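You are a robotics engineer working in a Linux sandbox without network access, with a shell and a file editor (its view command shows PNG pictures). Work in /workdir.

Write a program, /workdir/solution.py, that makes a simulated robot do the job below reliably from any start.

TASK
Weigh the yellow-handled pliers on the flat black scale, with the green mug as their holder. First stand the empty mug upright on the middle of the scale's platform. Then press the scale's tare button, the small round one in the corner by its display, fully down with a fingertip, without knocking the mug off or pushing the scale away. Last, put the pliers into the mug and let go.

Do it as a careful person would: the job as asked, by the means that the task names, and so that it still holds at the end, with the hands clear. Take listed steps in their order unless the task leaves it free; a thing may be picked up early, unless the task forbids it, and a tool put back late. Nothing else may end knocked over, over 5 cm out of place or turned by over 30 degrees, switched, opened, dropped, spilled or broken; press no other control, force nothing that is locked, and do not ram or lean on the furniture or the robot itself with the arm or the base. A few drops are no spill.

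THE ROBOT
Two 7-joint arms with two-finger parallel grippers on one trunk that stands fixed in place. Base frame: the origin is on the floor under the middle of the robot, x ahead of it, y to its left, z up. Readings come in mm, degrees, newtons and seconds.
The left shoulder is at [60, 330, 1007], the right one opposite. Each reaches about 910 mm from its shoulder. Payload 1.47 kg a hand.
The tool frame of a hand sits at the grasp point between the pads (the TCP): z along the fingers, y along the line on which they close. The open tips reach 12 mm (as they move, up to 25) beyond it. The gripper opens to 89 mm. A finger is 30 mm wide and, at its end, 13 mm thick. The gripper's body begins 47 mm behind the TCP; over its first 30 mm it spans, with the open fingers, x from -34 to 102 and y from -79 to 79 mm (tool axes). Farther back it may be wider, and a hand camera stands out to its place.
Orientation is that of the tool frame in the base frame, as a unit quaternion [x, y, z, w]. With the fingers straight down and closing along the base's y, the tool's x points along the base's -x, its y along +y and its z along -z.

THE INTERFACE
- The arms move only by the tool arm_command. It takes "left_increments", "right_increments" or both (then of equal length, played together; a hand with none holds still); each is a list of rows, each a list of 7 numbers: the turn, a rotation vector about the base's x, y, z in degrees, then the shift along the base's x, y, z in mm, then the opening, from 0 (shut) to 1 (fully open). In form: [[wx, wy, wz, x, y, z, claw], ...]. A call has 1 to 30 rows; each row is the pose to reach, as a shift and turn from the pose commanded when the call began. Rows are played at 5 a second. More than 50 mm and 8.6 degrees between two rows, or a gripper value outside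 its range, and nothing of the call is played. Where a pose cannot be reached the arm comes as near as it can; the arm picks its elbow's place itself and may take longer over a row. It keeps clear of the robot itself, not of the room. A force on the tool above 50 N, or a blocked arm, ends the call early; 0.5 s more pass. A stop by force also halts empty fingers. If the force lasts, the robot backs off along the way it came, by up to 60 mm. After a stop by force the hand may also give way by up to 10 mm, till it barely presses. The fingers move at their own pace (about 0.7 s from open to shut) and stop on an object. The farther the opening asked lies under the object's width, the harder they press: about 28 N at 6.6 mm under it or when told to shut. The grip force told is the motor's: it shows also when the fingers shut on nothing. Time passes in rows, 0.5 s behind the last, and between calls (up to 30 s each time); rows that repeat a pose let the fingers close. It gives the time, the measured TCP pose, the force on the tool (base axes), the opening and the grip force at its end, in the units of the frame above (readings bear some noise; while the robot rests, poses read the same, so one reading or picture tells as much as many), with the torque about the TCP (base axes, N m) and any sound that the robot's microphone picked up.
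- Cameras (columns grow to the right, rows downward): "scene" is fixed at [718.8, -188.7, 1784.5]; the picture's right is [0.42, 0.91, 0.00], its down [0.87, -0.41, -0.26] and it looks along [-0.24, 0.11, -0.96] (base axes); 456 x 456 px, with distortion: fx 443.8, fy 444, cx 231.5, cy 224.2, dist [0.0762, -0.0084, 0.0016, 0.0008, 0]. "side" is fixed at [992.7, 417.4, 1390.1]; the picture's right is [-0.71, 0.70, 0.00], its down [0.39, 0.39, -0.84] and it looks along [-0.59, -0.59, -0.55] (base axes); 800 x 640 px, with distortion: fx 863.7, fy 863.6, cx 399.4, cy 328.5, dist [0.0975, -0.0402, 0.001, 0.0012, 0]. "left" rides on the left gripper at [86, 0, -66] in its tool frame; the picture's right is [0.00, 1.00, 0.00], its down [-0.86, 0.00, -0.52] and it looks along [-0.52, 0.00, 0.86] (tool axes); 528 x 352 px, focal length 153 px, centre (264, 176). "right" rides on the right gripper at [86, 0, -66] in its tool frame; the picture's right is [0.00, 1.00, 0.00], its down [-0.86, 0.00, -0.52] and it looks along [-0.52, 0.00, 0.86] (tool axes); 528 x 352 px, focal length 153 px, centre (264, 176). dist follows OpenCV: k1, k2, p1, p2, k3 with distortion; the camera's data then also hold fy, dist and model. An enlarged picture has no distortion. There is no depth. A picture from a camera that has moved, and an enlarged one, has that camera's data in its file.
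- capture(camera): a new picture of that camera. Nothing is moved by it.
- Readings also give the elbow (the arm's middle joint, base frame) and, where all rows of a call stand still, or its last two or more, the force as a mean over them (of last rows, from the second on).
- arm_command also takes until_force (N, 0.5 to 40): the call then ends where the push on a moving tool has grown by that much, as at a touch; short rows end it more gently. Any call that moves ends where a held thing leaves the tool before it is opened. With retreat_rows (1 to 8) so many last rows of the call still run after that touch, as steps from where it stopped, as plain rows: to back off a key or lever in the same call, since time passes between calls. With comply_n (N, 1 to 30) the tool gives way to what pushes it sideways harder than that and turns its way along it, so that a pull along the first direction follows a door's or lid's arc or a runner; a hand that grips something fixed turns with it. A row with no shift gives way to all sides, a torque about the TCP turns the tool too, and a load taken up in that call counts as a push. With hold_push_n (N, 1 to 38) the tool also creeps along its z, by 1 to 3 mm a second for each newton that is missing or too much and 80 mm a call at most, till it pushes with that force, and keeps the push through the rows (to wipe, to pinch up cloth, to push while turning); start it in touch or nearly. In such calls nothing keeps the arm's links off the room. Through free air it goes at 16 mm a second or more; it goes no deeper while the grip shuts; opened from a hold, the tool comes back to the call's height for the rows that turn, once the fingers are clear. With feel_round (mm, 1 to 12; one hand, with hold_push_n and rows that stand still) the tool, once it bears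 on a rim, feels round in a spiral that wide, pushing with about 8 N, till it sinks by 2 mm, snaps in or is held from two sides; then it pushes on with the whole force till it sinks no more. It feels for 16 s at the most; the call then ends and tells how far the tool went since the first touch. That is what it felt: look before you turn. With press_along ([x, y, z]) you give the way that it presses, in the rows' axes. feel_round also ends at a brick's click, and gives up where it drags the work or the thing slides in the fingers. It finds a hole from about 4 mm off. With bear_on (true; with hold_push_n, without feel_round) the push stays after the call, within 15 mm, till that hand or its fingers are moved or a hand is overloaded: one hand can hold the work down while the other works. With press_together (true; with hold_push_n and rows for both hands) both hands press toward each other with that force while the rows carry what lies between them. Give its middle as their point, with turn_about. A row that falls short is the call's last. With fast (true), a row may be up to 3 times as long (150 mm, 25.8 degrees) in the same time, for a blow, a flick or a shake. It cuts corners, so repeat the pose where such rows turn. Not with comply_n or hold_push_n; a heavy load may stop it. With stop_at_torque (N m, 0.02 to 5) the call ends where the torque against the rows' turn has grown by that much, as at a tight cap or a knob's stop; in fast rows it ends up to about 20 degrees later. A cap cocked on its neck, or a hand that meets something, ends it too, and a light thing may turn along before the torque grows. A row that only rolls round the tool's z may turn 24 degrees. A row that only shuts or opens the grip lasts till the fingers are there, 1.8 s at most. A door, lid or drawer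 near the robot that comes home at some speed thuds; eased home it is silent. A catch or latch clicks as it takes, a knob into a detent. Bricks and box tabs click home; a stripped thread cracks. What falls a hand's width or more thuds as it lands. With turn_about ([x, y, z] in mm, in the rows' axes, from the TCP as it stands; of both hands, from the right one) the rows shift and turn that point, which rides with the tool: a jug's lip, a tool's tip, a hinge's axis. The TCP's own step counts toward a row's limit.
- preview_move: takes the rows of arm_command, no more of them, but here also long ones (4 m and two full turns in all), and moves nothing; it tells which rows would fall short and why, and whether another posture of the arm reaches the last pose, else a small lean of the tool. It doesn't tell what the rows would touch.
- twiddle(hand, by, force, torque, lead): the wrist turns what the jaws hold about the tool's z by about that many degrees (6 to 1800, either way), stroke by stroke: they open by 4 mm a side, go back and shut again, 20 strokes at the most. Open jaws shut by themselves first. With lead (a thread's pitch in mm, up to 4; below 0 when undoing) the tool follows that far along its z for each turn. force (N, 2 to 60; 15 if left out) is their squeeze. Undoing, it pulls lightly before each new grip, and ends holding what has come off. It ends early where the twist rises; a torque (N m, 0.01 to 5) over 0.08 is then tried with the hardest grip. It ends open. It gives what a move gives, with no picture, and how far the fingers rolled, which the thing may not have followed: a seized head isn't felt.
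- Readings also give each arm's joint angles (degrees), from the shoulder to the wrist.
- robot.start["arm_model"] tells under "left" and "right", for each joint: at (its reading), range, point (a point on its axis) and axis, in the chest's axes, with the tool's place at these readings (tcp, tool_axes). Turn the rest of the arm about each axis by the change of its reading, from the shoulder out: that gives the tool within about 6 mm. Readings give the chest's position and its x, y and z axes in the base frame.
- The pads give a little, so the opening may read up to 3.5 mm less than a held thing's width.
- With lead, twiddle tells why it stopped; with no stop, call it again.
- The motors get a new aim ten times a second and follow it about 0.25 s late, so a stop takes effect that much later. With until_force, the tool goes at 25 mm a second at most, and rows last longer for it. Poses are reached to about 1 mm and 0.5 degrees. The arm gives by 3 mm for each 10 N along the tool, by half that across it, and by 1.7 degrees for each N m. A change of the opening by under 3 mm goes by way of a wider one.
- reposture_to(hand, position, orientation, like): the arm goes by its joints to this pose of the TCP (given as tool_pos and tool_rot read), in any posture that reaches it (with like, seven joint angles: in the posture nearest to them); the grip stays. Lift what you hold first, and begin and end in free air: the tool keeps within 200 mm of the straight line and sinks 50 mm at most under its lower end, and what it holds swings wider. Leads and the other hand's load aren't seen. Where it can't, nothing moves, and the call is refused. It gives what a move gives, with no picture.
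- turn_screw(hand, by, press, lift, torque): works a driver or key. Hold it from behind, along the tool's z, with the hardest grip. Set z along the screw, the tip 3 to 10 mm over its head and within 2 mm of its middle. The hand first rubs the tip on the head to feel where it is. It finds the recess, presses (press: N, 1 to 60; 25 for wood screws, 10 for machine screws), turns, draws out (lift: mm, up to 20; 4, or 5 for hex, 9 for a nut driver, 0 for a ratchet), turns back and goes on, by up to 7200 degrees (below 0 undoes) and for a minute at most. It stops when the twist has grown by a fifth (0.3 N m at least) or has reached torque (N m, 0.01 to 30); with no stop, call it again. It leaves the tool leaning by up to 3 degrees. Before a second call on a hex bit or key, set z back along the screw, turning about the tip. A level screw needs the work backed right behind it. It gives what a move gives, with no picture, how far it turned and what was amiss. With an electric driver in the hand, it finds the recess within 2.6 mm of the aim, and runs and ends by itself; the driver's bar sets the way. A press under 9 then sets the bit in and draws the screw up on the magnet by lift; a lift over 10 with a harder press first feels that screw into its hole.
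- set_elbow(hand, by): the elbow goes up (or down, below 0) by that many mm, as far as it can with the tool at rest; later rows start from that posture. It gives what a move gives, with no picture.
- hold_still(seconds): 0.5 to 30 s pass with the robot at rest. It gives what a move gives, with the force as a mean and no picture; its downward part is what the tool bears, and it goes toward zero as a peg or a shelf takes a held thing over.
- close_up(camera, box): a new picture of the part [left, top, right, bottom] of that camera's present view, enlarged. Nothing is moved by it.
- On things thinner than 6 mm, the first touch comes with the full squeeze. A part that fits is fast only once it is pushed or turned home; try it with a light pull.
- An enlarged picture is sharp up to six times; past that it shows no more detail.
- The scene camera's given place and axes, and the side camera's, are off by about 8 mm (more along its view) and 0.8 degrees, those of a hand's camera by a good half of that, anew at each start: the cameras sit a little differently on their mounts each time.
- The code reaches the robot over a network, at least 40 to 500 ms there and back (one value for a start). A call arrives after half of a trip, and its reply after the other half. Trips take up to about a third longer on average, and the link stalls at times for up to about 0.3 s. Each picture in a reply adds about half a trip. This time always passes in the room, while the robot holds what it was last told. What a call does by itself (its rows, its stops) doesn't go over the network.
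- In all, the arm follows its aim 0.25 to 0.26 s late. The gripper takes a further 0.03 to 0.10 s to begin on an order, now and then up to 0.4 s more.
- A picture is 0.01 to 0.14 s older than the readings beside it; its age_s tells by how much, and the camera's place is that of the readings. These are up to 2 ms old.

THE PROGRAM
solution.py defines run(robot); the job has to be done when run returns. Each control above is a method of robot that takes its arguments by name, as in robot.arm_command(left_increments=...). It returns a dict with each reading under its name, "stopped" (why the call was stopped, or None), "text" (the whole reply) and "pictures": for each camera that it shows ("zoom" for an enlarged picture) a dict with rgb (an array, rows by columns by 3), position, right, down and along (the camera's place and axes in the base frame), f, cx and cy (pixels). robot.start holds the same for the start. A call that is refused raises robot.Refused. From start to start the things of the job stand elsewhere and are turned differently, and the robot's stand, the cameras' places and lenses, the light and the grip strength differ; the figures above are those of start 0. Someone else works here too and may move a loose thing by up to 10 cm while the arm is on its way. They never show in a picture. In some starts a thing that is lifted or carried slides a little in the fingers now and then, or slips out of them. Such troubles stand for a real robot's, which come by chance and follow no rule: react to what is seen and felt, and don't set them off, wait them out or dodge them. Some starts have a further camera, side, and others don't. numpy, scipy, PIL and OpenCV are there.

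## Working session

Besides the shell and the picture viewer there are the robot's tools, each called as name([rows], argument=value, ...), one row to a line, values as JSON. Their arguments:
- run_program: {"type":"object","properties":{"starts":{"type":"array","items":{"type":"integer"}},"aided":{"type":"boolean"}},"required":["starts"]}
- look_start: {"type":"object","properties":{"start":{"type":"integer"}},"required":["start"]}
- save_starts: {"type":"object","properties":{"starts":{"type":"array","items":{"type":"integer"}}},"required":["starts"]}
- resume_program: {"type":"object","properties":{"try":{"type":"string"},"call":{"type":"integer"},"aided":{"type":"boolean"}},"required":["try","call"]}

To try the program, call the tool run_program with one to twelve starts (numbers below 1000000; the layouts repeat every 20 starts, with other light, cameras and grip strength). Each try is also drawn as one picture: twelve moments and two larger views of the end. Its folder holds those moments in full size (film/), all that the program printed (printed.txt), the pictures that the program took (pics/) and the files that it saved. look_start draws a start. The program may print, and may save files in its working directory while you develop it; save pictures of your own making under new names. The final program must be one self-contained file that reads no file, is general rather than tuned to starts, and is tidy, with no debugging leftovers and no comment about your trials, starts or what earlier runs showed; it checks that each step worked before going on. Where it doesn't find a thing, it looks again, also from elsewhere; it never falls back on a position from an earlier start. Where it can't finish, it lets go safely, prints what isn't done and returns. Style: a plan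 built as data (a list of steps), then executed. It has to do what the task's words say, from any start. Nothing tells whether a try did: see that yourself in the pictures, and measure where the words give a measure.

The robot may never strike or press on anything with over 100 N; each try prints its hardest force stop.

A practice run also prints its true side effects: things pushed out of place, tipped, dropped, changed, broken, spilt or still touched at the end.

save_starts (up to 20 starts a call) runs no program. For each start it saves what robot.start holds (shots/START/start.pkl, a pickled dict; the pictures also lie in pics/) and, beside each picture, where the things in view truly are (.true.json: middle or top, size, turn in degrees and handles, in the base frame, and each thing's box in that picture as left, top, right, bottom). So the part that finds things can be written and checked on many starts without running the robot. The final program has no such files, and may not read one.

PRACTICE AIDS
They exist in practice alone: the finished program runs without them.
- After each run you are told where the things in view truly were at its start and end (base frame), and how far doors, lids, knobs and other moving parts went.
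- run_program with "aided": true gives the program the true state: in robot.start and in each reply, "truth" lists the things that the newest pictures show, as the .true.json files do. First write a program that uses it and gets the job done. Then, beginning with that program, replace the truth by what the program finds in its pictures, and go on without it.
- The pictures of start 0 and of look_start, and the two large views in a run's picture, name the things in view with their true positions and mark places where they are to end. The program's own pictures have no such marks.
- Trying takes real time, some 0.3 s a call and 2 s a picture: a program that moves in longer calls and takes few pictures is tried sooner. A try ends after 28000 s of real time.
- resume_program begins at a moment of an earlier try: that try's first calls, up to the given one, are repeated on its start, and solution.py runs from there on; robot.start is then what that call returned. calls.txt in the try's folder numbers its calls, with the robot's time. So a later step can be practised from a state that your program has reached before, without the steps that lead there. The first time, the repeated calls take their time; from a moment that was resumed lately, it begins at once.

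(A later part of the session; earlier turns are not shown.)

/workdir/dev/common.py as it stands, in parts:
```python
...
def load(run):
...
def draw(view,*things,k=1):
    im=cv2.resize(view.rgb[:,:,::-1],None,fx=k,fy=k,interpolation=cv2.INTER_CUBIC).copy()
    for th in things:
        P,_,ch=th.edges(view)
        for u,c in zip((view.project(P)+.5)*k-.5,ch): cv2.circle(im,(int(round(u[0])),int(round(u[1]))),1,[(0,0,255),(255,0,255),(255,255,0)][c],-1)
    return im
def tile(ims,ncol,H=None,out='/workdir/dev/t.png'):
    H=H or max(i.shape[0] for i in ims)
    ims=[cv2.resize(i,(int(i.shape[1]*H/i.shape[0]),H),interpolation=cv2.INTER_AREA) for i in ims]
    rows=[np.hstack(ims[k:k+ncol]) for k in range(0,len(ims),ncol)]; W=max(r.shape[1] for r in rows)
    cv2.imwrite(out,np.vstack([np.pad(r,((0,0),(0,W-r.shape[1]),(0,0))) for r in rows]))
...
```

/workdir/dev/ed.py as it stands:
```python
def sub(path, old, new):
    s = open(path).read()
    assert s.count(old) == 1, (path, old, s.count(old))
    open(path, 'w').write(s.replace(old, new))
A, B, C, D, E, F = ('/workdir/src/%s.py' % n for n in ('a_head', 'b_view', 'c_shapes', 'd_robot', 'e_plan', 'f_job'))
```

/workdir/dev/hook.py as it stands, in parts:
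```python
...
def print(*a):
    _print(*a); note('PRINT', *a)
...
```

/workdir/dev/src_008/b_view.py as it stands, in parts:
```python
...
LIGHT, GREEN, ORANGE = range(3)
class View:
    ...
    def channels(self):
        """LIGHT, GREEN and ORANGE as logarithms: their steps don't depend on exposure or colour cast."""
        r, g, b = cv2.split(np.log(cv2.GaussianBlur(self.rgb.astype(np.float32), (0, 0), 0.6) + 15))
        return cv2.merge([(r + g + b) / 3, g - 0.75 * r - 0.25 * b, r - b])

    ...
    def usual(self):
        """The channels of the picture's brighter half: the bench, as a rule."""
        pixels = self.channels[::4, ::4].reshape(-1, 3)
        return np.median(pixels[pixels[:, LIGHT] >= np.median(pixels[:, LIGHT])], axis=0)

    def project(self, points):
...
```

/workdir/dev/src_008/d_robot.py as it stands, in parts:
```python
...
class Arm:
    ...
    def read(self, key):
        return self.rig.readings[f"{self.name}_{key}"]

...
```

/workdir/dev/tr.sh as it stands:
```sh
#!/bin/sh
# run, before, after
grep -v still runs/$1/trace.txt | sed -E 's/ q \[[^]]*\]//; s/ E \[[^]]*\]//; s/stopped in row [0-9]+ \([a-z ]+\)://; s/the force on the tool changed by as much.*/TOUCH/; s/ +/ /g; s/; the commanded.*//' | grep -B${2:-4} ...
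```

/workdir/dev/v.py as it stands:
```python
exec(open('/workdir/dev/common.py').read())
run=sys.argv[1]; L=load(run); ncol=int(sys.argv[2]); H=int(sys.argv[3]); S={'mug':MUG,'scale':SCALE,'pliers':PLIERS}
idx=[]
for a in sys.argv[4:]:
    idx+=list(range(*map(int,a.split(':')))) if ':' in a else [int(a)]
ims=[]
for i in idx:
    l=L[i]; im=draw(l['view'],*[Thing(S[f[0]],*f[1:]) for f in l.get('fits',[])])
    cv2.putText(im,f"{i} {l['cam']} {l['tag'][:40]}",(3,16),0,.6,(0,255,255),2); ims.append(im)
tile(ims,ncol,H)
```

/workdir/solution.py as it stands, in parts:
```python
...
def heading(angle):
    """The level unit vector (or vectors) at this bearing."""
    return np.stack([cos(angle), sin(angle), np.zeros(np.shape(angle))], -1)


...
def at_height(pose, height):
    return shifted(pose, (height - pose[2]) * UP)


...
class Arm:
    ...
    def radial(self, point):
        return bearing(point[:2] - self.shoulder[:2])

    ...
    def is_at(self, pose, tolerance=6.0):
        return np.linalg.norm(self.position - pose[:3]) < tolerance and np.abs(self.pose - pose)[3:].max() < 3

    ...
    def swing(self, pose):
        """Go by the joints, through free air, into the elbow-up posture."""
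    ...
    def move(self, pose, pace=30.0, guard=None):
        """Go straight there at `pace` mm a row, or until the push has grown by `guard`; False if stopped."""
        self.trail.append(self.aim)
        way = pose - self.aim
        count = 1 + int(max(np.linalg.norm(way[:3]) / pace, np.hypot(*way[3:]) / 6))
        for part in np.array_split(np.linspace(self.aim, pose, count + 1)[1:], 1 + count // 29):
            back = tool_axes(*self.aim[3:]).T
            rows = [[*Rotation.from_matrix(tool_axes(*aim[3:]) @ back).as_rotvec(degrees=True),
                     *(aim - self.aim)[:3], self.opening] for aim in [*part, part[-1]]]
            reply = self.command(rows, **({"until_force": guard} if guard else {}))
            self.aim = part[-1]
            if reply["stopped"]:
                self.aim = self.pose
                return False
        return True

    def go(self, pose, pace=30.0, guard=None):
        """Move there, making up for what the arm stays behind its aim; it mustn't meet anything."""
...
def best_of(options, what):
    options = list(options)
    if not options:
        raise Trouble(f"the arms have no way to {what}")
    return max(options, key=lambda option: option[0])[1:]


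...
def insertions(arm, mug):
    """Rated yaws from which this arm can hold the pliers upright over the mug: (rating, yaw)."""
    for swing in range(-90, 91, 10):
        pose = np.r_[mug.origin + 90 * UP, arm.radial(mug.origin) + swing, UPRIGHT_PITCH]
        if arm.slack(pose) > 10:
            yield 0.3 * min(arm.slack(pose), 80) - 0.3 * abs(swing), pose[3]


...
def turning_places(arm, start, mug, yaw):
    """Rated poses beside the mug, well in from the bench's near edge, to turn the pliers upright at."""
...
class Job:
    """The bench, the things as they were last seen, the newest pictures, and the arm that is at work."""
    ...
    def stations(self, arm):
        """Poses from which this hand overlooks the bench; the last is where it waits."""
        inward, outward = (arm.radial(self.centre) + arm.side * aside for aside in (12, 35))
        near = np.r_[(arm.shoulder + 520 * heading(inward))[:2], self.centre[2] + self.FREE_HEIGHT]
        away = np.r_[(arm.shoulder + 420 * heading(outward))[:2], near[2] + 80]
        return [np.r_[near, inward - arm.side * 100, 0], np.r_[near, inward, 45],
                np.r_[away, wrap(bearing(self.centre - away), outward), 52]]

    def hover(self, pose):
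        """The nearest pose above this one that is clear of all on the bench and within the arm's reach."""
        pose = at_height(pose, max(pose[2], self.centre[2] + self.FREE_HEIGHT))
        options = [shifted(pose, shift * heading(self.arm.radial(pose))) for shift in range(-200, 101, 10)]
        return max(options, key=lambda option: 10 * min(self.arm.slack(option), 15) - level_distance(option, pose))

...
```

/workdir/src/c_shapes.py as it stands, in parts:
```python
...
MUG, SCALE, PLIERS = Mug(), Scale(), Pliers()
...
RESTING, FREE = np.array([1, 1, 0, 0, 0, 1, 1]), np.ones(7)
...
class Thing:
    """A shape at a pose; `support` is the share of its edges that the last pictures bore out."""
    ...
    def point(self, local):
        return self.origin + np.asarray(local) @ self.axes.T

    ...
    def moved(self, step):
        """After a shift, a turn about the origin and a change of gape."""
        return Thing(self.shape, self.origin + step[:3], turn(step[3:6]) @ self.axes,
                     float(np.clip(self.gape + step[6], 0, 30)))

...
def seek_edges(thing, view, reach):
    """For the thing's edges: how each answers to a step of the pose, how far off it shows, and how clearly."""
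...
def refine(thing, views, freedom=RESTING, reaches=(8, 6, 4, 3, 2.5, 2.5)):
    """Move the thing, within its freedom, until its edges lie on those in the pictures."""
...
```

View /workdir/dev/t1.png

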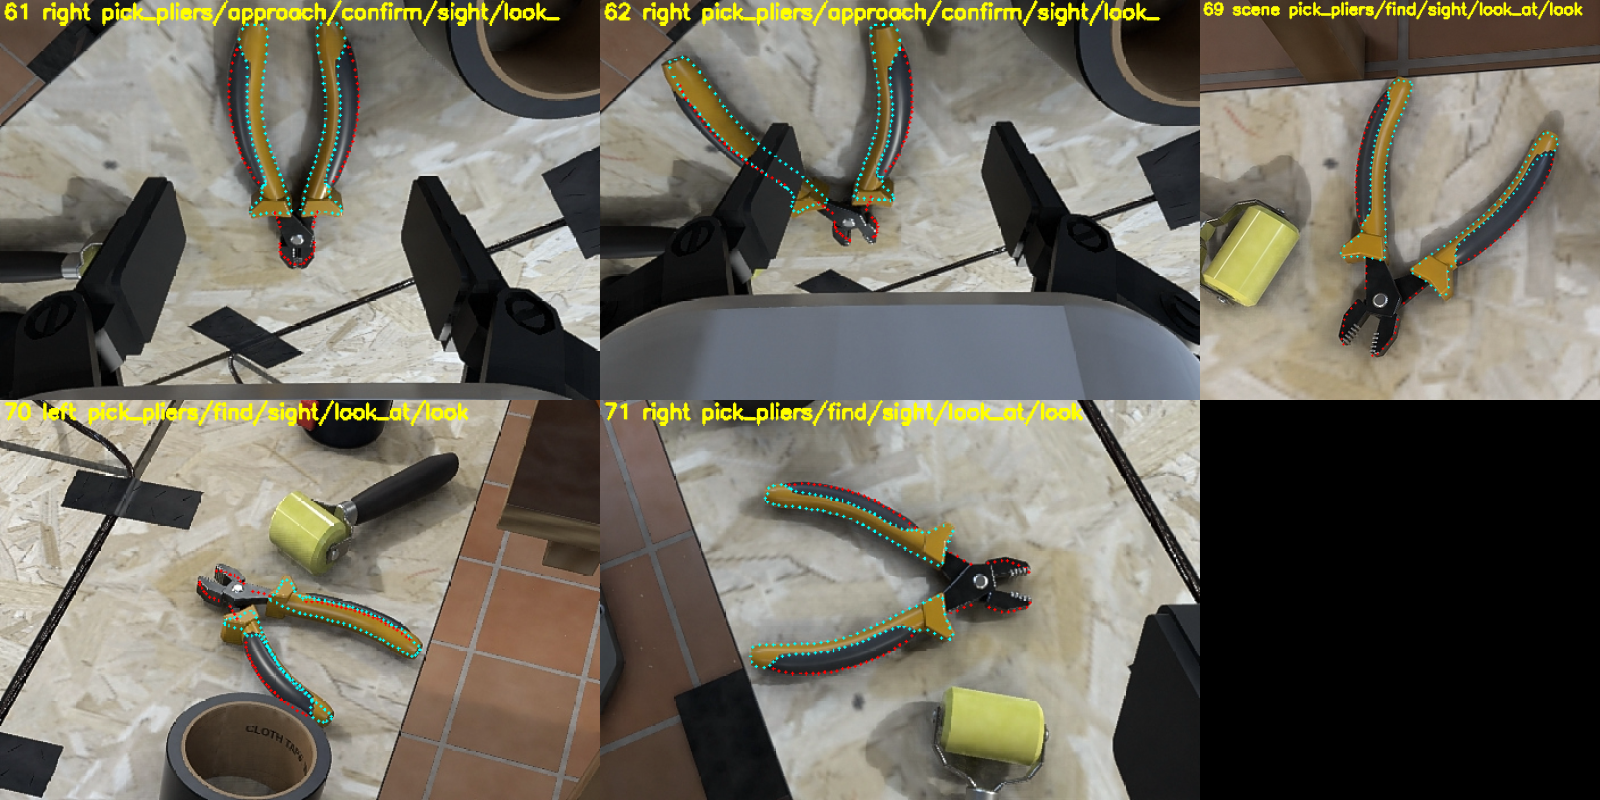

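```bash
cd /workdir && cat > dev/y.py <<'EOF'
exec(open('/workdir/dev/common.py').read())
ims=[]
for run in sys.argv[1:]:
    L=load(run); idx=[i for i,l in enumerate(L) if 'pliers_are_in' in l['tag']]
    idx=idx[:3] if len(L)>300 else idx[-3:]
    mug=[Thing(MUG,*f[1:]) for l in L[:idx[0]] for f in l['fits'] if f[0]=='mug'][-1]
    for i in idx:
        v=L[i]['view']; im=draw(v,mug); m=(v.channels[...,ORANGE]-v.usual[ORANGE]>0.4); im[m]=(0.5*im[m]+(0,0,127)).astype('u1')
        c=v.project(mug.origin).astype(int); r=int(130*v.focal[0]/np.linalg.norm(mug.origin-v.eye))
        ims.append(np.pad(im,((r,r),(r,r),(0,0)))[c[1]:c[1]+2*r,c[0]:c[0]+2*r])
tile(ims,3,330)
EOF
python3 dev/y.py 009_start11 009_start15 009_start5; head -12 runs/009_start11/trace.txt | cut -c1-200; dev/tr.sh 009_start8 5 2 "left arm stopped";  dev/tr.sh 009_start18 8 8 "scale can't"; dev/tr.sh 009_start34 8 12 "can't see how"
```

```text
     3.5 l calibrate/swing [ 554.7  168.5 1026.9 -118.    -0.2] q [  4   8  15  97  -2  74 -98] E [ 151  312 1289] F [-0.7, 0.4, 0.5] gap 88.8 0.1  
     7.1 l calibrate/swing [ 553.8  168.2 1026.5  -18.1   44.9] q [ 62 -19 -47 140 -49  12  37] E [  65  403 1296] F [0.8, -0.7, -0.2] gap 88.8 0.0  
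    10.4 l calibrate/swing [ 478.5  365.9 1107.1  -68.3   51.8] q [ 41 -32 -57 123  26  68 -90] E [  -9  448 1269] F [-0.2, 0.2, -0.1] gap 88.8 0.1  
    12.5 r calibrate/swing [ 553.4 -164.4 1027.   118.4    0.2] q [  6   8  13  97  -1  74 -98] E [ 152 -307 1285] F [0.3, 0.3, -0.3] gap 88.6 0.1  
PRINT survey the bench: reposture_to was refused: it found no way there; nothing moved
    15.8 l calibrate/swing [ 579.9  307.  1026.5 -102.6    0.1] q [-16   8  20  96  -3  75 -97] E [ 151  339 1288] F [0.3, 0.1, 0.3] gap 88.8 0.0  
    19.2 l calibrate/swing [ 579.4  307.2 1027.    -2.3   45.1] q [ 32 -16 -33 141 -36   8  27] E [  42  376 1298] F [0.4, 0.2, 0.8] gap 88.8 0.1  
    22.4 l calibrate/swing [ 453.3  477.2 1107.3  -46.9   51.9] q [  9 -27 -45 126  35  67 -93] E [ -33  385 1285] F [0.7, -0.7, 0.5] gap 88.8 0.0  
    23.4 r calibrate/swing [ 541.3 -133.  1027.1  122.4    0.1] q [  8   8  14  97  -2  74 -98] E [ 151 -302 1288] F [0.6, -0.2, 0.7] gap 88.6 0.1  
    25.6 r calibrate/swing [ 541.  -133.  1027.7   22.1   45. ] q [-14 -17  40 140  42  10 -32] E [  17 -284 1300] F [0.6, 0.6, 0.5] gap 88.6 0.2  
    27.8 r calibrate/swing [ 480.2 -334.7 1106.8   59.7   52. ] q [  8 -25 -27 130  43  66 -93] E [ -18 -365 1292] F [-0.5, 0.5, 0.1] gap 88.6 0.0  
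SEE 18 ['s', 'l', 'r'] scale [578.7  99.8 817.5] yaw 0 tilt 0 gape 0 s 0.78  ERR [-1.3 -0.2 -0.5] a 0 ttilt 0
SEE 38 ['s', 'l', 'r'] scale [580.6 100.5 817.7] yaw 0 tilt 0 gape 0 s 0.58 ERR [ 0.6 0.5 -0.3] a 0 ttilt 0
 77.7 l carry_mug/go [811.8 68. 919.1 -7.7 49.3] F [0.0, -0.7, -2.4] gap 79.1 22.6 
SEAT 41 mug [815.3 67.5 928. ] yaw 140 tilt 4 gape 0 s 0.63 ERR [-0. 0.6 -0. ] a -0 ttilt 1 shift [-0. -0.2 0.2] turn [-0.2 -1. 0.1]
SEE 43 ['s', 'l', 'r'] scale [580.6 100.6 817.7] yaw 0 tilt 0 gape 0 s 0.51 ERR [ 0.6 0.6 -0.3] a 0 ttilt 0
 84.0 l carry_mug/go [773.8 76. 921.7 -10.1 49.1] F [-0.4, -0.5, 2.9] gap 44.7 0.4 TOUCH
PRINT stand the mug on the middle of the platform: the left arm stopped: TOUCH
 85.5 l clear_hand/let_go/grip [773.2 76. 919. -10.1 49.1] F [-0.4, 0.4, 0.3] gap 88.9 0.1 
 87.3 l clear_hand [719.9 83.9 964.7 -10.2 49.1] F [-0.3, -0.6, 0.6] gap 88.9 0.1 
SEE 23 ['l'] mug [833.6 -26.3 893.5] yaw 117 tilt 0 gape 0 s 0.82 ERR [-0.1 -0.8 -1.5] a -1 ttilt 0
 43.3 l pick_mug/approach/go [830. -23.9 886.3 -29.7 49.9] F [-0.4, -0.5, 0.4] gap 88.8 0.1 
SEE 24 ['l'] mug [833.5 -26.7 893.5] yaw 117 tilt 0 gape 0 s 0.66 ERR [-0.3 -1.2 -1.5] a -1 ttilt 0
 45.2 l pick_mug/lift/grip [830.2 -23.6 886.5 -29.8 50. ] F [0.4, 0.5, -0.1] gap 79.3 27.8 
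 47.1 l pick_mug/lift/go [829. -25.2 917.3 -29.8 49.9] F [1.0, 0.9, -2.2] gap 79.3 28.1 
SEAT 25 mug [832.1 -28. 926.7] yaw 119 tilt 3 gape 0 s 0.63 ERR [-0.6 -0.5 0.7] a 1 ttilt 0 shift [ 1.5 -0.2 -1.7] turn [3.5 1.1 0.9]
SEE 27 ['s', 'l', 'r'] NONE scale
SEE 30 ['s', 'l', 'r'] NONE scale
PRINT stand the mug on the middle of the platform: the scale can't be seen at the expected place
 56.5 l clear_hand [830.1 -23.5 886.5 -29.8 50. ] F [-0.4, -0.5, -0.8] gap 79.3 28.0 
 57.8 l clear_hand/let_go/grip [830.1 -23.4 885.3 -29.8 50. ] F [-0.6, -0.4, 0.0] gap 88.9 0.0 
 59.6 l clear_hand [784.7 1.6 930.4 -29.8 50. ] F [1.3, -0.5, -0.7] gap 88.9 0.0 
 61.3 l clear_hand [ 782.9 1. 1033.1 -29.8 50. ] F [0.2, -1.0, 0.3] gap 88.9 0.0 
 63.6 l clear_hand/swing [ 479.9 342.6 1113.2 -72.1 52.1] F [-0.1, -0.3, -0.2] gap 88.9 0.0 
SEE 33 ['s', 'l', 'r'] scale [581. 98.8 816.5] yaw -0 tilt 0 gape 0 s 0.80 ERR [ 1. -1.2 -1.5] a -0 ttilt 0
SEE 33 ['s', 'l', 'r'] NONE mug
SEE 39 ['s', 'l', 'r'] mug [834.6 -26.7 893.5] yaw 118 tilt 0 gape 0 s 0.48 ERR [ 0.8 -1.2 -1.5] a -0 ttilt 0
 211.5 r pick_pliers/approach/go [ 474.1 -274.4 850. 170.2 -0. ] F [0.1, 0.1, 0.6] gap 77.9 0.1 
SEE 78 ['r'] pliers [ 582.5 -292. 808. ] yaw 171 tilt 0 gape 1 s 0.59 ERR [-0.5 1. -0.5] a -0 ttilt 0
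 214.7 r pick_pliers/approach/go [ 473.9 -274. 822.5 170.2 -0. ] F [0.4, 0.1, 0.3] gap 77.9 0.0 
SEE 79 ['r'] pliers [ 583.1 -292.4 808. ] yaw 171 tilt 0 gape 1 s 0.59 ERR [ 0.1 0.6 -0.5] a -0 ttilt 0
 217.4 r pick_pliers/lift/grip [ 474. -273.9 822.9 170.2 -0. ] F [-0.4, -0.2, 1.2] gap 55.9 19.9 
 220.4 r pick_pliers/lift/go [ 472.8 -274.5 898.3 170.2 0.1] F [0.4, 0.4, -1.2] gap 55.9 19.8 
 227.8 r carry_pliers/go [ 669. -143.8 899.1 37.4 0.1] F [-0.5, -0.5, -2.0] gap 55.9 20.0 
 231.7 r carry_pliers/go [ 668.6 -141.9 1085.9 37.3 75. ] F [0.5, -0.2, -2.3] gap 55.3 20.0 
PRINT put the pliers into the mug: can't see how the hand holds the pliers
 243.0 r clear_hand [ 667.9 -143.4 897.3 37.4 0.1] F [0.0, -0.6, -1.9] gap 55.3 19.9 
 253.4 r clear_hand [ 473.6 -273.8 897.6 170.2 0.2] F [-0.3, -1.3, -2.6] gap 55.3 20.0 
 257.5 r clear_hand [ 473.8 -274.3 822.9 170.4 0. ] F [-0.2, 1.1, -0.9] gap 55.3 19.7 
 259.1 r clear_hand/let_go/grip [ 473.8 -274.3 823. 170.4 0. ] F [0.0, -0.1, 0.5] gap 88.8 0.1 
 261.1 r clear_hand [ 473.6 -273.4 892.6 170.4 0. ] F [-0.4, -0.1, -0.8] gap 88.8 0.1 
 263.1 r clear_hand [ 471.5 -274.3 1034.2 170.4 -0.1] F [-0.1, 0.5, -0.9] gap 88.8 0.0 
 265.4 r clear_hand/swing [ 474.3 -398.7 1114.6 66.8 52. ] F [0.8, 0.1, -0.3] gap 88.8 0.0 
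SEE 82 ['s', 'l', 'r'] scale [579.3 51.2 817.5] yaw -0 tilt 0 gape 0 s 0.74 ERR [-0.7 1.2 -0.5] a -0 ttilt 0
SEE 82 ['s', 'l', 'r'] mug [578.9 68.5 912.5] yaw -173 tilt 0 gape 0 s 0.49 ERR [-0.7 1.2 -0.5] a 0 ttilt 0
YELLOW 0.0 0.0
SEE 91 ['s', 'l', 'r'] pliers [ 590. -293.2 808. ] yaw 170 tilt 0 gape 1 s 0.76 ERR [ 0. 0.8 -0.5] a 0 ttilt 0
 282.8 r pick_pliers/grip [ 474.4 -398.7 1114.4 67. 51.9] F [-0.4, 0.8, -0.5] gap 77.6 0.1 
```

View /workdir/dev/t.png

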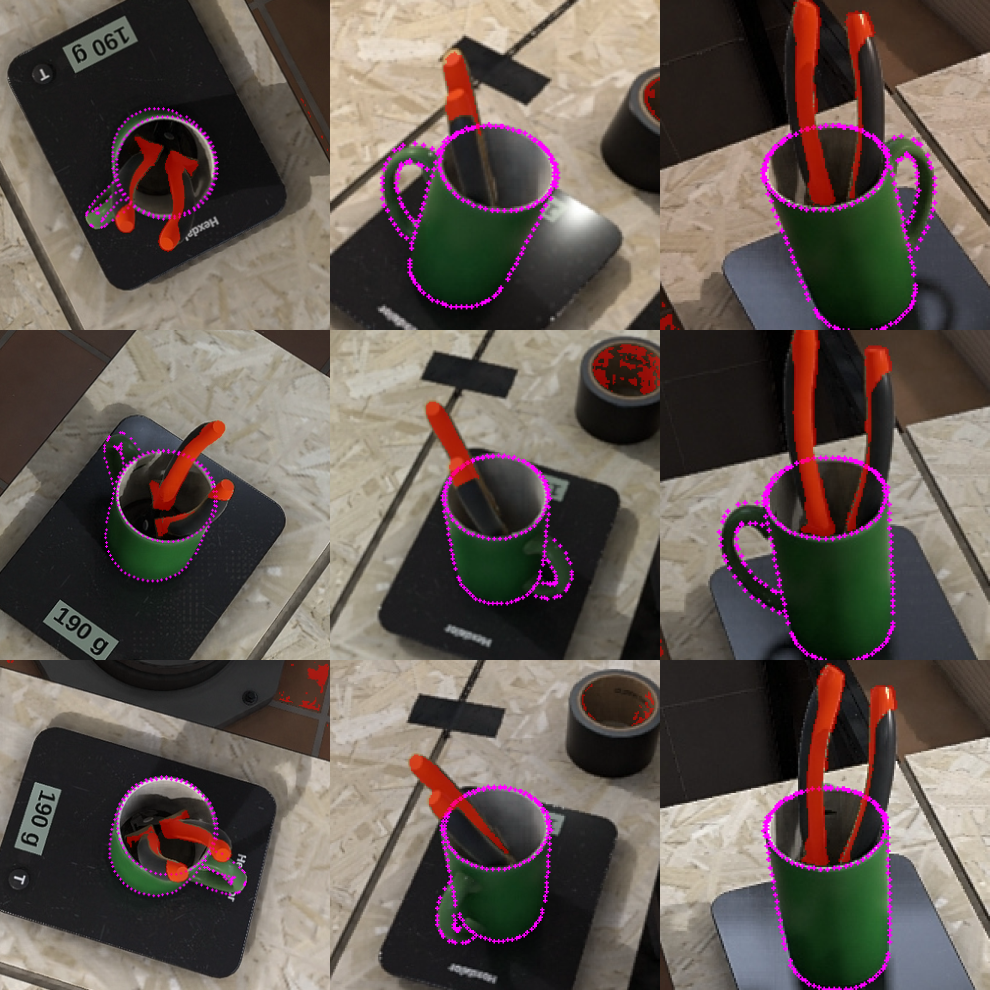

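```bash
cd /workdir && python3 dev/v.py 009_start18 3 300 27:30 && cp dev/t.png dev/t1.png && cat > dev/s34.py <<'EOF'
exec(open('/workdir/dev/common.py').read())
L=load('009_start34')
ims=[cv2.imread('dev/t1.png')]
for i in (80,81): 
    ims.append(L[i]['view'].rgb[:,:,::-1].copy()); print(L[i]['tag'], L[i]['truth']['pliers'])
tile(ims[1:],2,400,'dev/t2.png'); tile([ims[0],cv2.imread('dev/t2.png')],1,330)
EOF
python3 dev/s34.py; grep -h "SEAT.*pliers" runs/009_start*/trace.txt | sed -E 's/ +/ /g; s/ERR.*shift/shift/' | cut -c1-150
```

```text
carry_pliers/check_seat/look_at/look {'name': 'pliers', 'centre': [684.0, -119.0, 1018.0], 'size': [163.0, 40.0, 17.0], 'yaw': -142.0, 'tilt': 108, 'foot_top_z': [937.0, 1098.0]}
carry_pliers/check_seat/look_at/look {'name': 'pliers', 'centre': [684.0, -119.0, 1018.0], 'size': [163.0, 40.0, 17.0], 'yaw': -142.0, 'tilt': 108, 'foot_top_z': [937.0, 1098.0]}
SEAT 64 pliers [682.1 -87.5 972.9] yaw 39 tilt 79 gape 1 s 0.56 shift [-0.9 0.3 7.6] turn [2.8 4.1 0.5]
SEAT 66 pliers [578.7 116.7 976.9] yaw 40 tilt 83 gape 0 s 0.55 shift [ 2.8 -0.2 2.5] turn [-3.8 3.5 0.2]
SEAT 70 pliers [684.9 -85.3 969.9] yaw 38 tilt 72 gape 1 s 0.58 shift [-5.8 -1.9 -2.2] turn [ 0.4 -2.9 1. ]
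SEAT 72 pliers [572.7 114.9 978.6] yaw 36 tilt 75 gape 0 s 0.58 shift [ 3.4 -0.3 0.7] turn [-1.2 3.2 0.2]
SEAT 92 pliers [677.8 -94.9 972.6] yaw 40 tilt 72 gape 2 s 0.52 shift [-3. 0.4 -1. ] turn [ 5.4 -3.2 0.6]
SEAT 94 pliers [578.4 111.4 972.3] yaw 43 tilt 75 gape 2 s 0.58 shift [-0.9 1.4 4.4] turn [ 2.3 3.3 -0.5]
SEAT 64 pliers [675.1 -93.7 970.5] yaw 42 tilt 75 gape 2 s 0.54 shift [-4.3 -0.2 2. ] turn [ 4.6 0.8 -0.2]
SEAT 66 pliers [576. 110.5 974.1] yaw 42 tilt 77 gape 2 s 0.58 shift [-0.5 0. 2.4] turn [ 1.7 1.7 -0. ]
SEAT 70 pliers [576.4 110.7 973.4] yaw 41 tilt 78 gape 2 s 0.56 shift [-2.9 -0.2 1. ] turn [0.2 0.6 0. ]
SEAT 69 pliers [ 716.6 -116.5 970.7] yaw 38 tilt 71 gape 2 s 0.53 shift [-3.5 -0.3 -1. ] turn [ 7. -4.7 0.6]
SEAT 71 pliers [576.7 65.6 975.8] yaw 39 tilt 75 gape 1 s 0.53 shift [1.1 0.7 4. ] turn [ 1.5 4.6 -0.3]
SEAT 64 pliers [696.4 -79.8 975.9] yaw 39 tilt 73 gape 1 s 0.58 shift [-1.1 -1.6 -3.1] turn [ 4.4 -2.6 0.5]
SEAT 66 pliers [576.1 115.8 975.6] yaw 40 tilt 77 gape 2 s 0.46 shift [0.1 1.1 6. ] turn [ 9.1 4.5 -0.3]
SEAT 64 pliers [685.6 -85.4 972.8] yaw 41 tilt 72 gape 1 s 0.57 shift [-3.4 -1.8 -3.1] turn [ 3.2 -3.1 0.4]
SEAT 66 pliers [579.2 116.6 978. ] yaw 43 tilt 77 gape 0 s 0.56 shift [2.8 0.2 4.2] turn [-3.2 4.7 -0.2]
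SEAT 70 pliers [574.9 114.2 972.3] yaw 41 tilt 77 gape 0 s 0.56 shift [-0.7 -0. 0.4] turn [2.1 0.2 0.1]
SEAT 98 pliers [ 695.6 -130.5 976.2] yaw 38 tilt 72 gape 1 s 0.56 shift [ 0.7 -1.5 -2.5] turn [ 3.8 -2.7 0.7]
SEAT 100 pliers [578.4 63. 972.9] yaw 41 tilt 76 gape 1 s 0.50 shift [-0.6 1.1 5.2] turn [-0.5 4.2 -0.6]
SEAT 64 pliers [ 705.2 -127.3 974.2] yaw 37 tilt 71 gape 2 s 0.56 shift [-1.5 0.6 -1.1] turn [ 7.1 -3.6 0.6]
SEAT 66 pliers [575.7 64.3 972.9] yaw 39 tilt 75 gape 2 s 0.57 shift [-1.4 0.9 4.4] turn [ 0.8 3.6 -0.5]
SEAT 101 pliers [680.5 -92.2 973.6] yaw 38 tilt 74 gape 1 s 0.56 shift [-1.6 -0.3 2.6] turn [ 4. -0.4 0.7]
SEAT 103 pliers [579.3 115.9 975.3] yaw 38 tilt 79 gape 1 s 0.53 shift [ 1.4 -0. 4. ] turn [-2.4 4.4 -0. ]
```

View /workdir/dev/t.png

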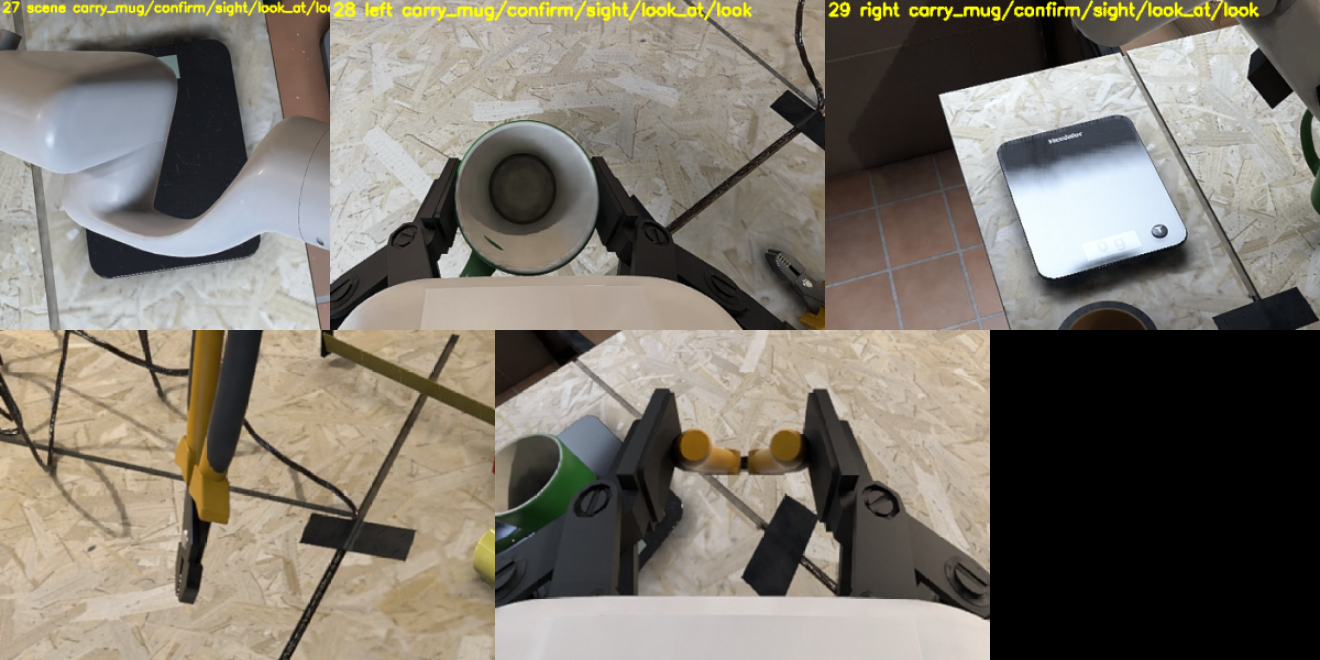

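```bash
cd /workdir && for s in 16 19; do grep -E "lower_pliers|SEAT.*pliers" runs/009_start$s/trace.txt | sed -E 's/ q \[[^]]*\]//; s/ E \[[^]]*\]//; s/ +/ /g; s/stopped in (row [0-9]+).*/\1/; s/ERR.*//' | cut -c1-130; echo; done; echo scale supports at arrival; for r in runs/009_start*; do grep -B3 "place_mug \[" $r/trace.txt | grep "SEE.*scale" | sed -E 's/.* s ([0-9.]+) +ERR (\[[^]]*\]).*/\1 \2/' ; done | tr '\n' ';'
cat > dev/seat.py <<'EOF'
exec(open('/workdir/dev/common.py').read())
def refine2(thing, views, basis, reaches=(12,9,6,4,3,2.5,2.5)):
    for reach in reaches:
        response, offset, strength = zip(*[seek_edges(thing, view, reach) for view in views])
        counts = [len(part) for part in offset]
        response, offset, strength = np.vstack(response) @ basis, np.concatenate(offset), np.concatenate(strength)
        step = np.zeros(basis.shape[1])
        for tolerance in (reach, reach / 2, reach / 3, reach / 4):
            weighted = response.T * strength / (1 + ((offset - response @ step) / tolerance) ** 2) ** 2
            step = np.linalg.solve(weighted @ response + 0.05 * np.eye(len(step)), weighted @ offset)
        thing = thing.moved(basis@step)
    borne_out = np.split(strength * (np.abs(offset - response @ step) < 1.3), np.cumsum(counts)[:-1])
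    thing.support = np.sqrt(np.mean([part.mean() ** 2 for part in borne_out]))
    return thing
for run in ['009_start%d'%s for s in (5,8,10,12,16,17,19,34)]:
    L=load(run)
    for i,l in enumerate(L):
        if l['cam']=='left' and 'pliers/check_seat' in l['tag']:
            j=max(k for k in range(i) if 'pick_pliers/approach' in L[k]['tag']); n=L[j]['cam']
            fr=lambda s:(np.array(s[n+'_tool_pos']),Rotation.from_quat(s[n+'_tool_rot']).as_matrix())
            p0,R0=fr(L[j]['state']); p,R=fr(l['state']); th=Thing(PLIERS,*L[j]['fits'][-1][1:3])
            th=Thing(PLIERS,p+R@R0.T@(th.origin-p0),R@R0.T@th.axes)
            V=[l['view'],L[i+1]['view']]; T=L[i+1]['truth']['pliers']
            B=np.zeros((7,3)); B[:3,0]=R[:,0]; B[:3,1]=R[:,2]; B[3:6,2]=R[:,1]
            out=[]
            for f in (th,refine(th,V,FREE,(12,9,6,4,3,2.5,2.5)),refine2(th,V,B)):
                e=(f.point((51.2,9.1,0))-T['centre'])@R; out.append('%s t%3.0f s%.2f'%(np.round(e).astype(int),f.tilt-T['tilt'],f.support))
            print(run[9:],i,T['tilt'],' | '.join(out))
EOF
python3 dev/seat.py
```

```text
SEAT 69 pliers [ 716.6 -116.5 970.7] yaw 38 tilt 71 gape 2 s 0.53 
SEAT 71 pliers [576.7 65.6 975.8] yaw 39 tilt 75 gape 1 s 0.53 
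 193.1 r lower_pliers/go [ 579. 67.8 1063.3 37.6 74.9] F [0.1, -0.2, -2.3] gap 58.1 23.2 
 199.7 r lower_pliers [579.5 68.8 941.1 37.5 75.2] F [1.0, 0.5, -0.2] gap 58.1 24.3 row 29
 201.0 r lower_pliers/let_go/grip [579.5 68.8 941.1 37.5 75.2] F [0.8, 0.2, -0.6] gap 88.9 0.1 

SEAT 64 pliers [685.6 -85.4 972.8] yaw 41 tilt 72 gape 1 s 0.57 
SEAT 66 pliers [579.2 116.6 978. ] yaw 43 tilt 77 gape 0 s 0.56 
 200.0 r lower_pliers/go [ 581.7 117.8 1062.7 41.6 75.1] F [-0.4, 0.8, -1.6] gap 57.9 27.9 
 202.2 r lower_pliers [ 582.7 117.7 1035.4 41.6 75.1] F [-1.3, 0.1, -1.5] gap 57.9 28.2 [('right hand out of reach, approached as 
 204.1 r lower_pliers/go [ 581.8 116.6 1161.7 41.5 75.1] F [0.4, 0.4, -2.4] gap 57.9 27.8 
 206.0 r lower_pliers/go [ 579.7 117.1 1060.2 40.9 75.1] F [0.7, -0.3, -2.8] gap 57.9 27.6 
SEAT 70 pliers [574.9 114.2 972.3] yaw 41 tilt 77 gape 0 s 0.56 
 211.8 r lower_pliers/go [ 579.6 117.3 1061.7 40.9 75. ] F [0.4, 0.4, -2.8] gap 57.9 28.2 
 218.3 r lower_pliers [581.2 119.5 942.2 40.9 75.4] F [0.3, 0.2, 0.6] gap 57.9 27.7 row 29
 219.9 r lower_pliers/let_go/grip [581.1 119.5 942.2 40.9 75.4] F [0.9, -0.8, -0.1] gap 88.5 0.0 

scale supports at arrival
0.72 [ 1.2  0.1 -0.9];0.72 [-1.2 -0.2 -0.5];0.74 [ 0.4  0.5 -0.2];0.74 [-1.2 -0.7 -0.4];0.65 [ 0.8  0.9 -1.3];0.73 [-1.5 -0.6  0.2];0.68 [ 1.  -1.2 -1.5];0.57 [-1.1  0.1 -0.5];0.69 [ 0.5 -0.5 -1.3];0.60 [-0.7  1.1 -0.5];0.60 [ 0.7  0.1 -0.4];0.70 [ 0.7  0.5 -0.3];5 64 75 [ 0 -1  0] t -0 s0.00 | [-2  0  1] t -4 s0.54 | [ 0 -1  2] t  2 s0.52
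5 66 75 [ 0 -1  0] t -0 s0.00 | [-3  1  2] t  0 s0.57 | [ 2 -1  1] t  2 s0.54
8 101 78 [-1 -1 -1] t -3 s0.00 | [-3 -1  1] t -4 s0.57 | [-2 -1  0] t -3 s0.52
8 103 78 [-1  0 -1] t -3 s0.00 | [-1  0  2] t  1 s0.54 | [0 0 2] t  1 s0.50
10 64 82 [-1 -1 -3] t -7 s0.00 | [-1  0  1] t -3 s0.55 | [-3 -1  1] t -2 s0.47
10 66 82 [-1  0 -3] t -7 s0.00 | [1 0 1] t  1 s0.56 | [1 0 1] t  0 s0.53
12 92 75 [ 1 -1  0] t  0 s0.00 | [-2  0  2] t -1 s0.52 | [-2 -1  1] t  1 s0.46
12 94 75 [ 0 -1  0] t  0 s0.00 | [-4  1  2] t  0 s0.58 | [ 2 -1  3] t  3 s0.47
16 69 75 [2 0 1] t  0 s0.00 | [-2  0  3] t -5 s0.54 | [1 0 0] t -2 s0.64
16 71 75 [ 2 -1  0] t  0 s0.00 | [-1  0  2] t  0 s0.52 | [ 2 -1  2] t  2 s0.54
17 64 75 [ 0  0 -1] t  0 s0.00 | [-2 -1 -1] t  1 s0.53 | [-5  0 -1] t  2 s0.35
17 66 75 [ 0  0 -1] t  0 s0.00 | [-2 -1  2] t -0 s0.51 | [ 1  0 -4] t -3 s0.40
19 64 75 [1 0 0] t -0 s0.00 | [-3 -2  0] t -3 s0.57 | [-9  0  0] t  2 s0.34
19 66 75 [1 0 0] t -0 s0.00 | [ 1 -2  0] t  1 s0.55 | [1 0 0] t  2 s0.38
19 70 75 [2 1 0] t -0 s0.00 | [ 0 -1  0] t  2 s0.55 | [1 1 1] t  2 s0.41
34 80 108 [ -1   0 -28] t-33 s0.00 | [ 19  -3 -18] t-46 s0.07 | [ 18   0 -31] t-37 s0.07
34 98 75 [-2  1  0] t -0 s0.00 | [-2 -1  0] t -3 s0.55 | [-5  1  0] t  2 s0.36
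34 100 75 [-1  0  0] t -0 s0.00 | [-1  0  1] t  1 s0.50 | [0 0 1] t  2 s0.40
```

```bash
cd /workdir && grep -E "carry_pliers|lower_pliers" runs/009_start19/trace.txt | sed -E 's/ +/ /g; s/ F \[[^]]*\]//' | cut -c1-330; echo; for r in runs/009_start*; do grep -E "lower_pliers \[" $r/trace.txt | tail -1 | sed -E 's/ +/ /g; s/ F \[.*//' | cut -c1-130; done; grep -c "out of reach" runs/00[89]_start*/trace.txt | grep -v ":0"; python3 -c "
import pickle; s=pickle.load(open('shots/0/start.pkl','rb')); print(s['arm_model']['right']['range'])"
```

```text
 181.9 r carry_pliers/go [696. -79.8 897.6 41.1 0. ] q [ 22 49 -2 55 1 75 -20] E [ 296 -231 1156] gap 57.9 27.9 
 185.5 r carry_pliers/go [ 696.9 -81.1 1062.8 41.1 74.5] q [ -20 18 45 104 120 15 -139] E [ 193 -340 1273] gap 57.9 28.1 
 186.6 r carry_pliers/go [ 693.9 -79.3 1061.3 40.7 75.1] q [ -20 17 44 105 124 16 -142] E [ 190 -337 1275] gap 57.9 28.1 
 190.5 r carry_pliers/go [ 694.2 -79. 1065.4 40.7 75.1] q [ -20 17 44 105 123 16 -141] E [ 187 -339 1277] gap 57.9 27.8 
 194.0 r carry_pliers/go [ 584.1 119.8 1065.1 41.6 75.1] q [ 42 15 -1 99 175 10 -175] E [ 154 -242 1276] gap 57.9 28.1 
 200.0 r lower_pliers/go [ 581.7 117.8 1062.7 41.6 75.1] q [ 42 14 -1 100 175 10 -175] E [ 154 -245 1277] gap 57.9 27.9 
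 202.2 r lower_pliers [ 582.7 117.7 1035.4 41.6 75.1] q [ 42 16 -2 103 175 14 -175] E [ 161 -242 1273] gap 57.9 28.2 [('right hand out of reach, approached as far as the arm can', 'row 7 (row 7: joint 5, 7 at its end (1 is at the shoulder); short by 6.0 mm and 1.0 degrees)')]
 204.1 r lower_pliers/go [ 581.8 116.6 1161.7 41.5 75.1] q [ 57 12 -13 90 146 -3 -143] E [ 130 -241 1282] gap 57.9 27.8 
 206.0 r lower_pliers/go [ 579.7 117.1 1060.2 40.9 75.1] q [ 79 18 -40 102 163 12 -152] E [ 117 -208 1271] gap 57.9 27.6 
 211.8 r lower_pliers/go [ 579.6 117.3 1061.7 40.9 75. ] q [ 81 19 -43 102 162 12 -150] E [ 112 -206 1270] gap 57.9 28.2 
 218.3 r lower_pliers [581.2 119.5 942.2 40.9 75.4] q [ 87 34 -50 110 170 30 -146] E [ 108 -137 1228] gap 57.9 27.7 stopped in row 29 (right hand): the force on the tool changed by as much as was asked; the commanded 
 219.9 r lower_pliers/let_go/grip [581.1 119.5 942.2 40.9 75.4] q [ 87 34 -50 110 170 30 -146] E [ 108 -137 1228] gap 88.5 0.0 

 180.2 r lower_pliers [576.4 114.3 942.1 40.8 75.1] q [ 88 33 -51 111 170 30 -146] E [ 106 -140 1231]
 181.6 r lower_pliers [582.1 118.9 940. 40.9 75.4] q [ 1 51 53 117 12 -53 -45] E [ 308 -281 1159]
 217.6 r lower_pliers [578.3 114.6 940.4 40.5 75. ] q [ -9 74 78 116 17 -60 -78] E [ 349 -328 1079]
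 198.1 r lower_pliers [574.7 110. 932.8 40.7 75.5] q [ 88 34 -51 113 171 32 -146] E [ 105 -136 1230]
 199.7 r lower_pliers [579.5 68.8 941.1 37.5 75.2] q [-11 57 66 124 14 -59 -56] E [ 322 -330 1147]
 177.1 r lower_pliers [577.9 116.7 939.7 40.9 75.2] q [ 0 52 54 118 12 -54 -46] E [ 307 -281 1163]
 218.3 r lower_pliers [581.2 119.5 942.2 40.9 75.4] q [ 87 34 -50 110 170 30 -146] E [ 108 -137 1228]
 339.9 r lower_pliers [573. 65.7 932.8 37.6 75.5] q [ 108 56 -76 121 166 39 -115] E [ 26 -73 1158]
 198.6 r lower_pliers [577.6 67.9 941.1 37.3 75.1] q [-15 69 76 123 16 -62 -72] E [ 339 -353 1099]
 255.0 r lower_pliers [578.3 113.7 940. 40.6 75.2] q [-10 78 81 115 17 -61 -83] E [ 351 -329 1060]
runs/008_start0/trace.txt:2
runs/009_start15/trace.txt:1
runs/009_start19/trace.txt:1
runs/009_start34/trace.txt:1
[[-175.0, 175.0], [-116.0, 118.0], [-175.0, 175.0], [-3.0, 181.0], [-175.0, 175.0], [-95.0, 178.0], [-175.0, 175.0]]
```

```bash
cd /workdir && python3 - <<'EOF'
exec(open('/workdir/dev/ed.py').read())
sub(D, '''            self.aim = part[-1]
            if reply["stopped"]:
                self.aim = self.pose
                return False
        return True
''', '''            self.aim = part[-1]
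            if reply["stopped"] or not self.is_at(self.aim):
                self.aim = self.pose
                break
        return not reply["stopped"]
''')
EOF
cat src/[a-z]_*.py > solution.py; cat >> solution.py <<'EOF'

def run(robot):
    np.set_printoptions(precision=0, suppress=True, linewidth=200)
    job = Job(robot); job.centre = np.array([610., -20, 800]); rig = job.rig
    rig.arms['left'].swing(job.stations(rig.arms['left'])[-1])
    arm = job.arm = rig.arms['right']
    q = lambda: str(np.array(arm.read('joint angles')).astype(int)).replace('  ', ' ')
    mug = Thing(MUG, np.array([580., 118 if robot.start['left_tool_pos'][0] > 371.25 and robot.start['left_tool_pos'][0] < 371.35 else 68, 913]), np.eye(3))
    variant = 0
    for variant in (0, 1):
      for x, y, yaw in ((580, -250, 169), (520, -300, -120), (650, -290, 5), (470, -274, 170), (600, -330, -87), (540, -240, 100)):
        try:
            p = np.array([x, y, 920., yaw, 0]); arm.swing(job.hover(p)); arm.go(p)
            yaw, = best_of(insertions(arm, mug), "a")
            beside, = best_of(turning_places(arm, arm.aim, mug, yaw), "b")
            beside[3] = arm.radial(beside)
            over = np.r_[mug.origin[:2] + 15 * heading(yaw)[:2], 1062, yaw, 75 if variant == 0 else 83]
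            arm.go(beside, pace=20); a = q()
            arm.go(np.r_[beside[:2], over[2], beside[3], over[4]], pace=20); b = q()
            arm.go(over, pace=20); c = q()
            arm.go(at_height(over, 940), pace=10); d = q()
            print(variant, a, b, c, d, np.array(arm.read('elbow')))
            arm.go(over)
        except Trouble as t: print('T', t)
EOF
```

```text
(no output)
```

run_program(starts=[0], aided=true)

```text
start 0: the program ran to its end; ended at 268 s after 91 calls; force stops 0; side effects: none; picture: runs/010_start0/film.png
truly, at the start (base frame, mm): mug middle [767.0, 13.0, 847.0], turned -127.0 degrees; kitchen scale pan top [580.0, 68.0, 818.0], turned 0.0 degrees; kitchen scale tare button middle [635.0, -36.0, 819.0], slid to -0.0 (shut 0.0, open 2.0); pliers middle [553.0, -356.0, 808.0], turned 172.0 degrees; duct tape roll middle [532.0, -174.0, 825.0], turned -52.0 degrees; kitchen scale middle [580.0, 50.0, 809.0], turned 0.0 degrees; pliers handle middle [546.0, -331.0, 809.0], turned to 0.0 degrees (shut 0.0, open 28.0)
truly, at the end (base frame, mm): mug middle [767.0, 13.0, 847.0], turned -127.0 degrees; kitchen scale pan top [580.0, 68.0, 818.0], turned 0.0 degrees; kitchen scale tare button middle [635.0, -36.0, 819.0], slid to -0.0 (shut 0.0, open 2.0); pliers middle [553.0, -356.0, 808.0], turned 172.0 degrees; kitchen scale middle [580.0, 50.0, 809.0], turned 0.0 degrees; duct tape roll middle [532.0, -174.0, 825.0], turned -52.0 degrees; tape strip middle [705.0, -168.0, 800.0], turned -87.0 degrees
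truly, parts that move: kitchen scale tare button slides from 0 (shut) to 2 (open) mm: -0 at the start, -0 to -0 on the way, -0 at the end; pliers handle turns from 0 (shut) to 28 (open) degrees: 0 at the start, 0 to 0 on the way, 0 at the end; roller wheel turns from 0 (shut) to 360 (open) degrees: -0.2 at the start, -0.2 to -0.2 on the way, -0.2 at the end; tape release button slides from 0 (shut) to 3 (open) mm: -0 at the start, -0 to -0 on the way, -0 at the end; measuring tape slides from 0 (shut) to 50 (open) mm: 44 at the start, 44 to 50 on the way, 44 at the end
0 [23 49 -4 52 3 78 -1] [ 15 19  7 121  3 -35 -4] [ 30 23 14 116  7 -33 -10] [ 30 39 13 115  3 -49 -10] [ 247. -202. 1202.]
0 [ 13 53 19 46 -15 81  5] [ 45 22 -30 118 -13 -35 20] [ 59 23 -25 116 -11 -34 18] [ 59 40 -24 115 -5 -49 18] [ 196. -148. 1197.]
0 [18 48 5 52 -4 78 1] [ 27 19 -8 121 -3 -35  5] [ 41 22  0 116  0 -33  0] [ 40 38  0 115  0 -48  0] [ 231. -184. 1204.]
0 [ 40 45 -33 64 24 76 -11] [-29 30 66 123 27 -42 -45] [ -2 36 62 112 31 -40 -53] [ 0 56 57 113 14 -53 -52] [ 315. -282. 1148.]
0 [18 54 8 42 -6 83 2] [ 31 21 -13 118 -4 -34  7] [ 44 22 -4 116 -1 -33  2] [ 43 38 -3 115  0 -48  2] [ 224. -178. 1204.]
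0 [25 40 -6 66 4 72 -2] [ 12 15 10 126  3 -37 -4] [ 28 23 16 116  7 -34 -11] [ 29 39 15 115  4 -48 -11] [ 250. -207. 1202.]
1 [22 49 -3 52 2 78 -1] [ 14 24  8 120  2 -48 -4] [ 28 27 16 116  4 -46 -10] [ 29 45 14 112  0 -60 -10] [ 265. -195. 1174.]
1 [ 13 53 18 46 -15 82  5] [ 48 29 -34 119 -7 -48 20] [ 60 29 -26 115 -6 -46 16] [ 58 47 -24 112 -1 -60 18] [ 206. -131. 1170.]
1 [19 48 4 53 -3 78 1] [ 29 23 -9 121 -1 -47  4] [ 40 27  0 116  0 -46  0] [ 42 44 -2 112  0 -60  1] [ 240. -167. 1178.]
1 [ 41 45 -35 65 24 76 -11] [-29 40 68 124 17 -54 -47] [ -4 46 65 114 17 -51 -51] [ 0 63 57 112  2 -60 -50] [ 334. -286. 1113.]
1 [17 53 9 44 -7 82 2] [ 32 26 -13 118 -3 -46  7] [ 44 27 -4 116 -1 -46  2] [ 43 44 -3 112  0 -60  2] [ 238. -165. 1181.]
1 [24 40 -5 67 3 72 -1] [ 14 20  7 126  1 -49 -3] [ 29 27 15 116  3 -45 -9] [ 30 45 13 112  0 -59 -10] [ 264. -197. 1177.]
```

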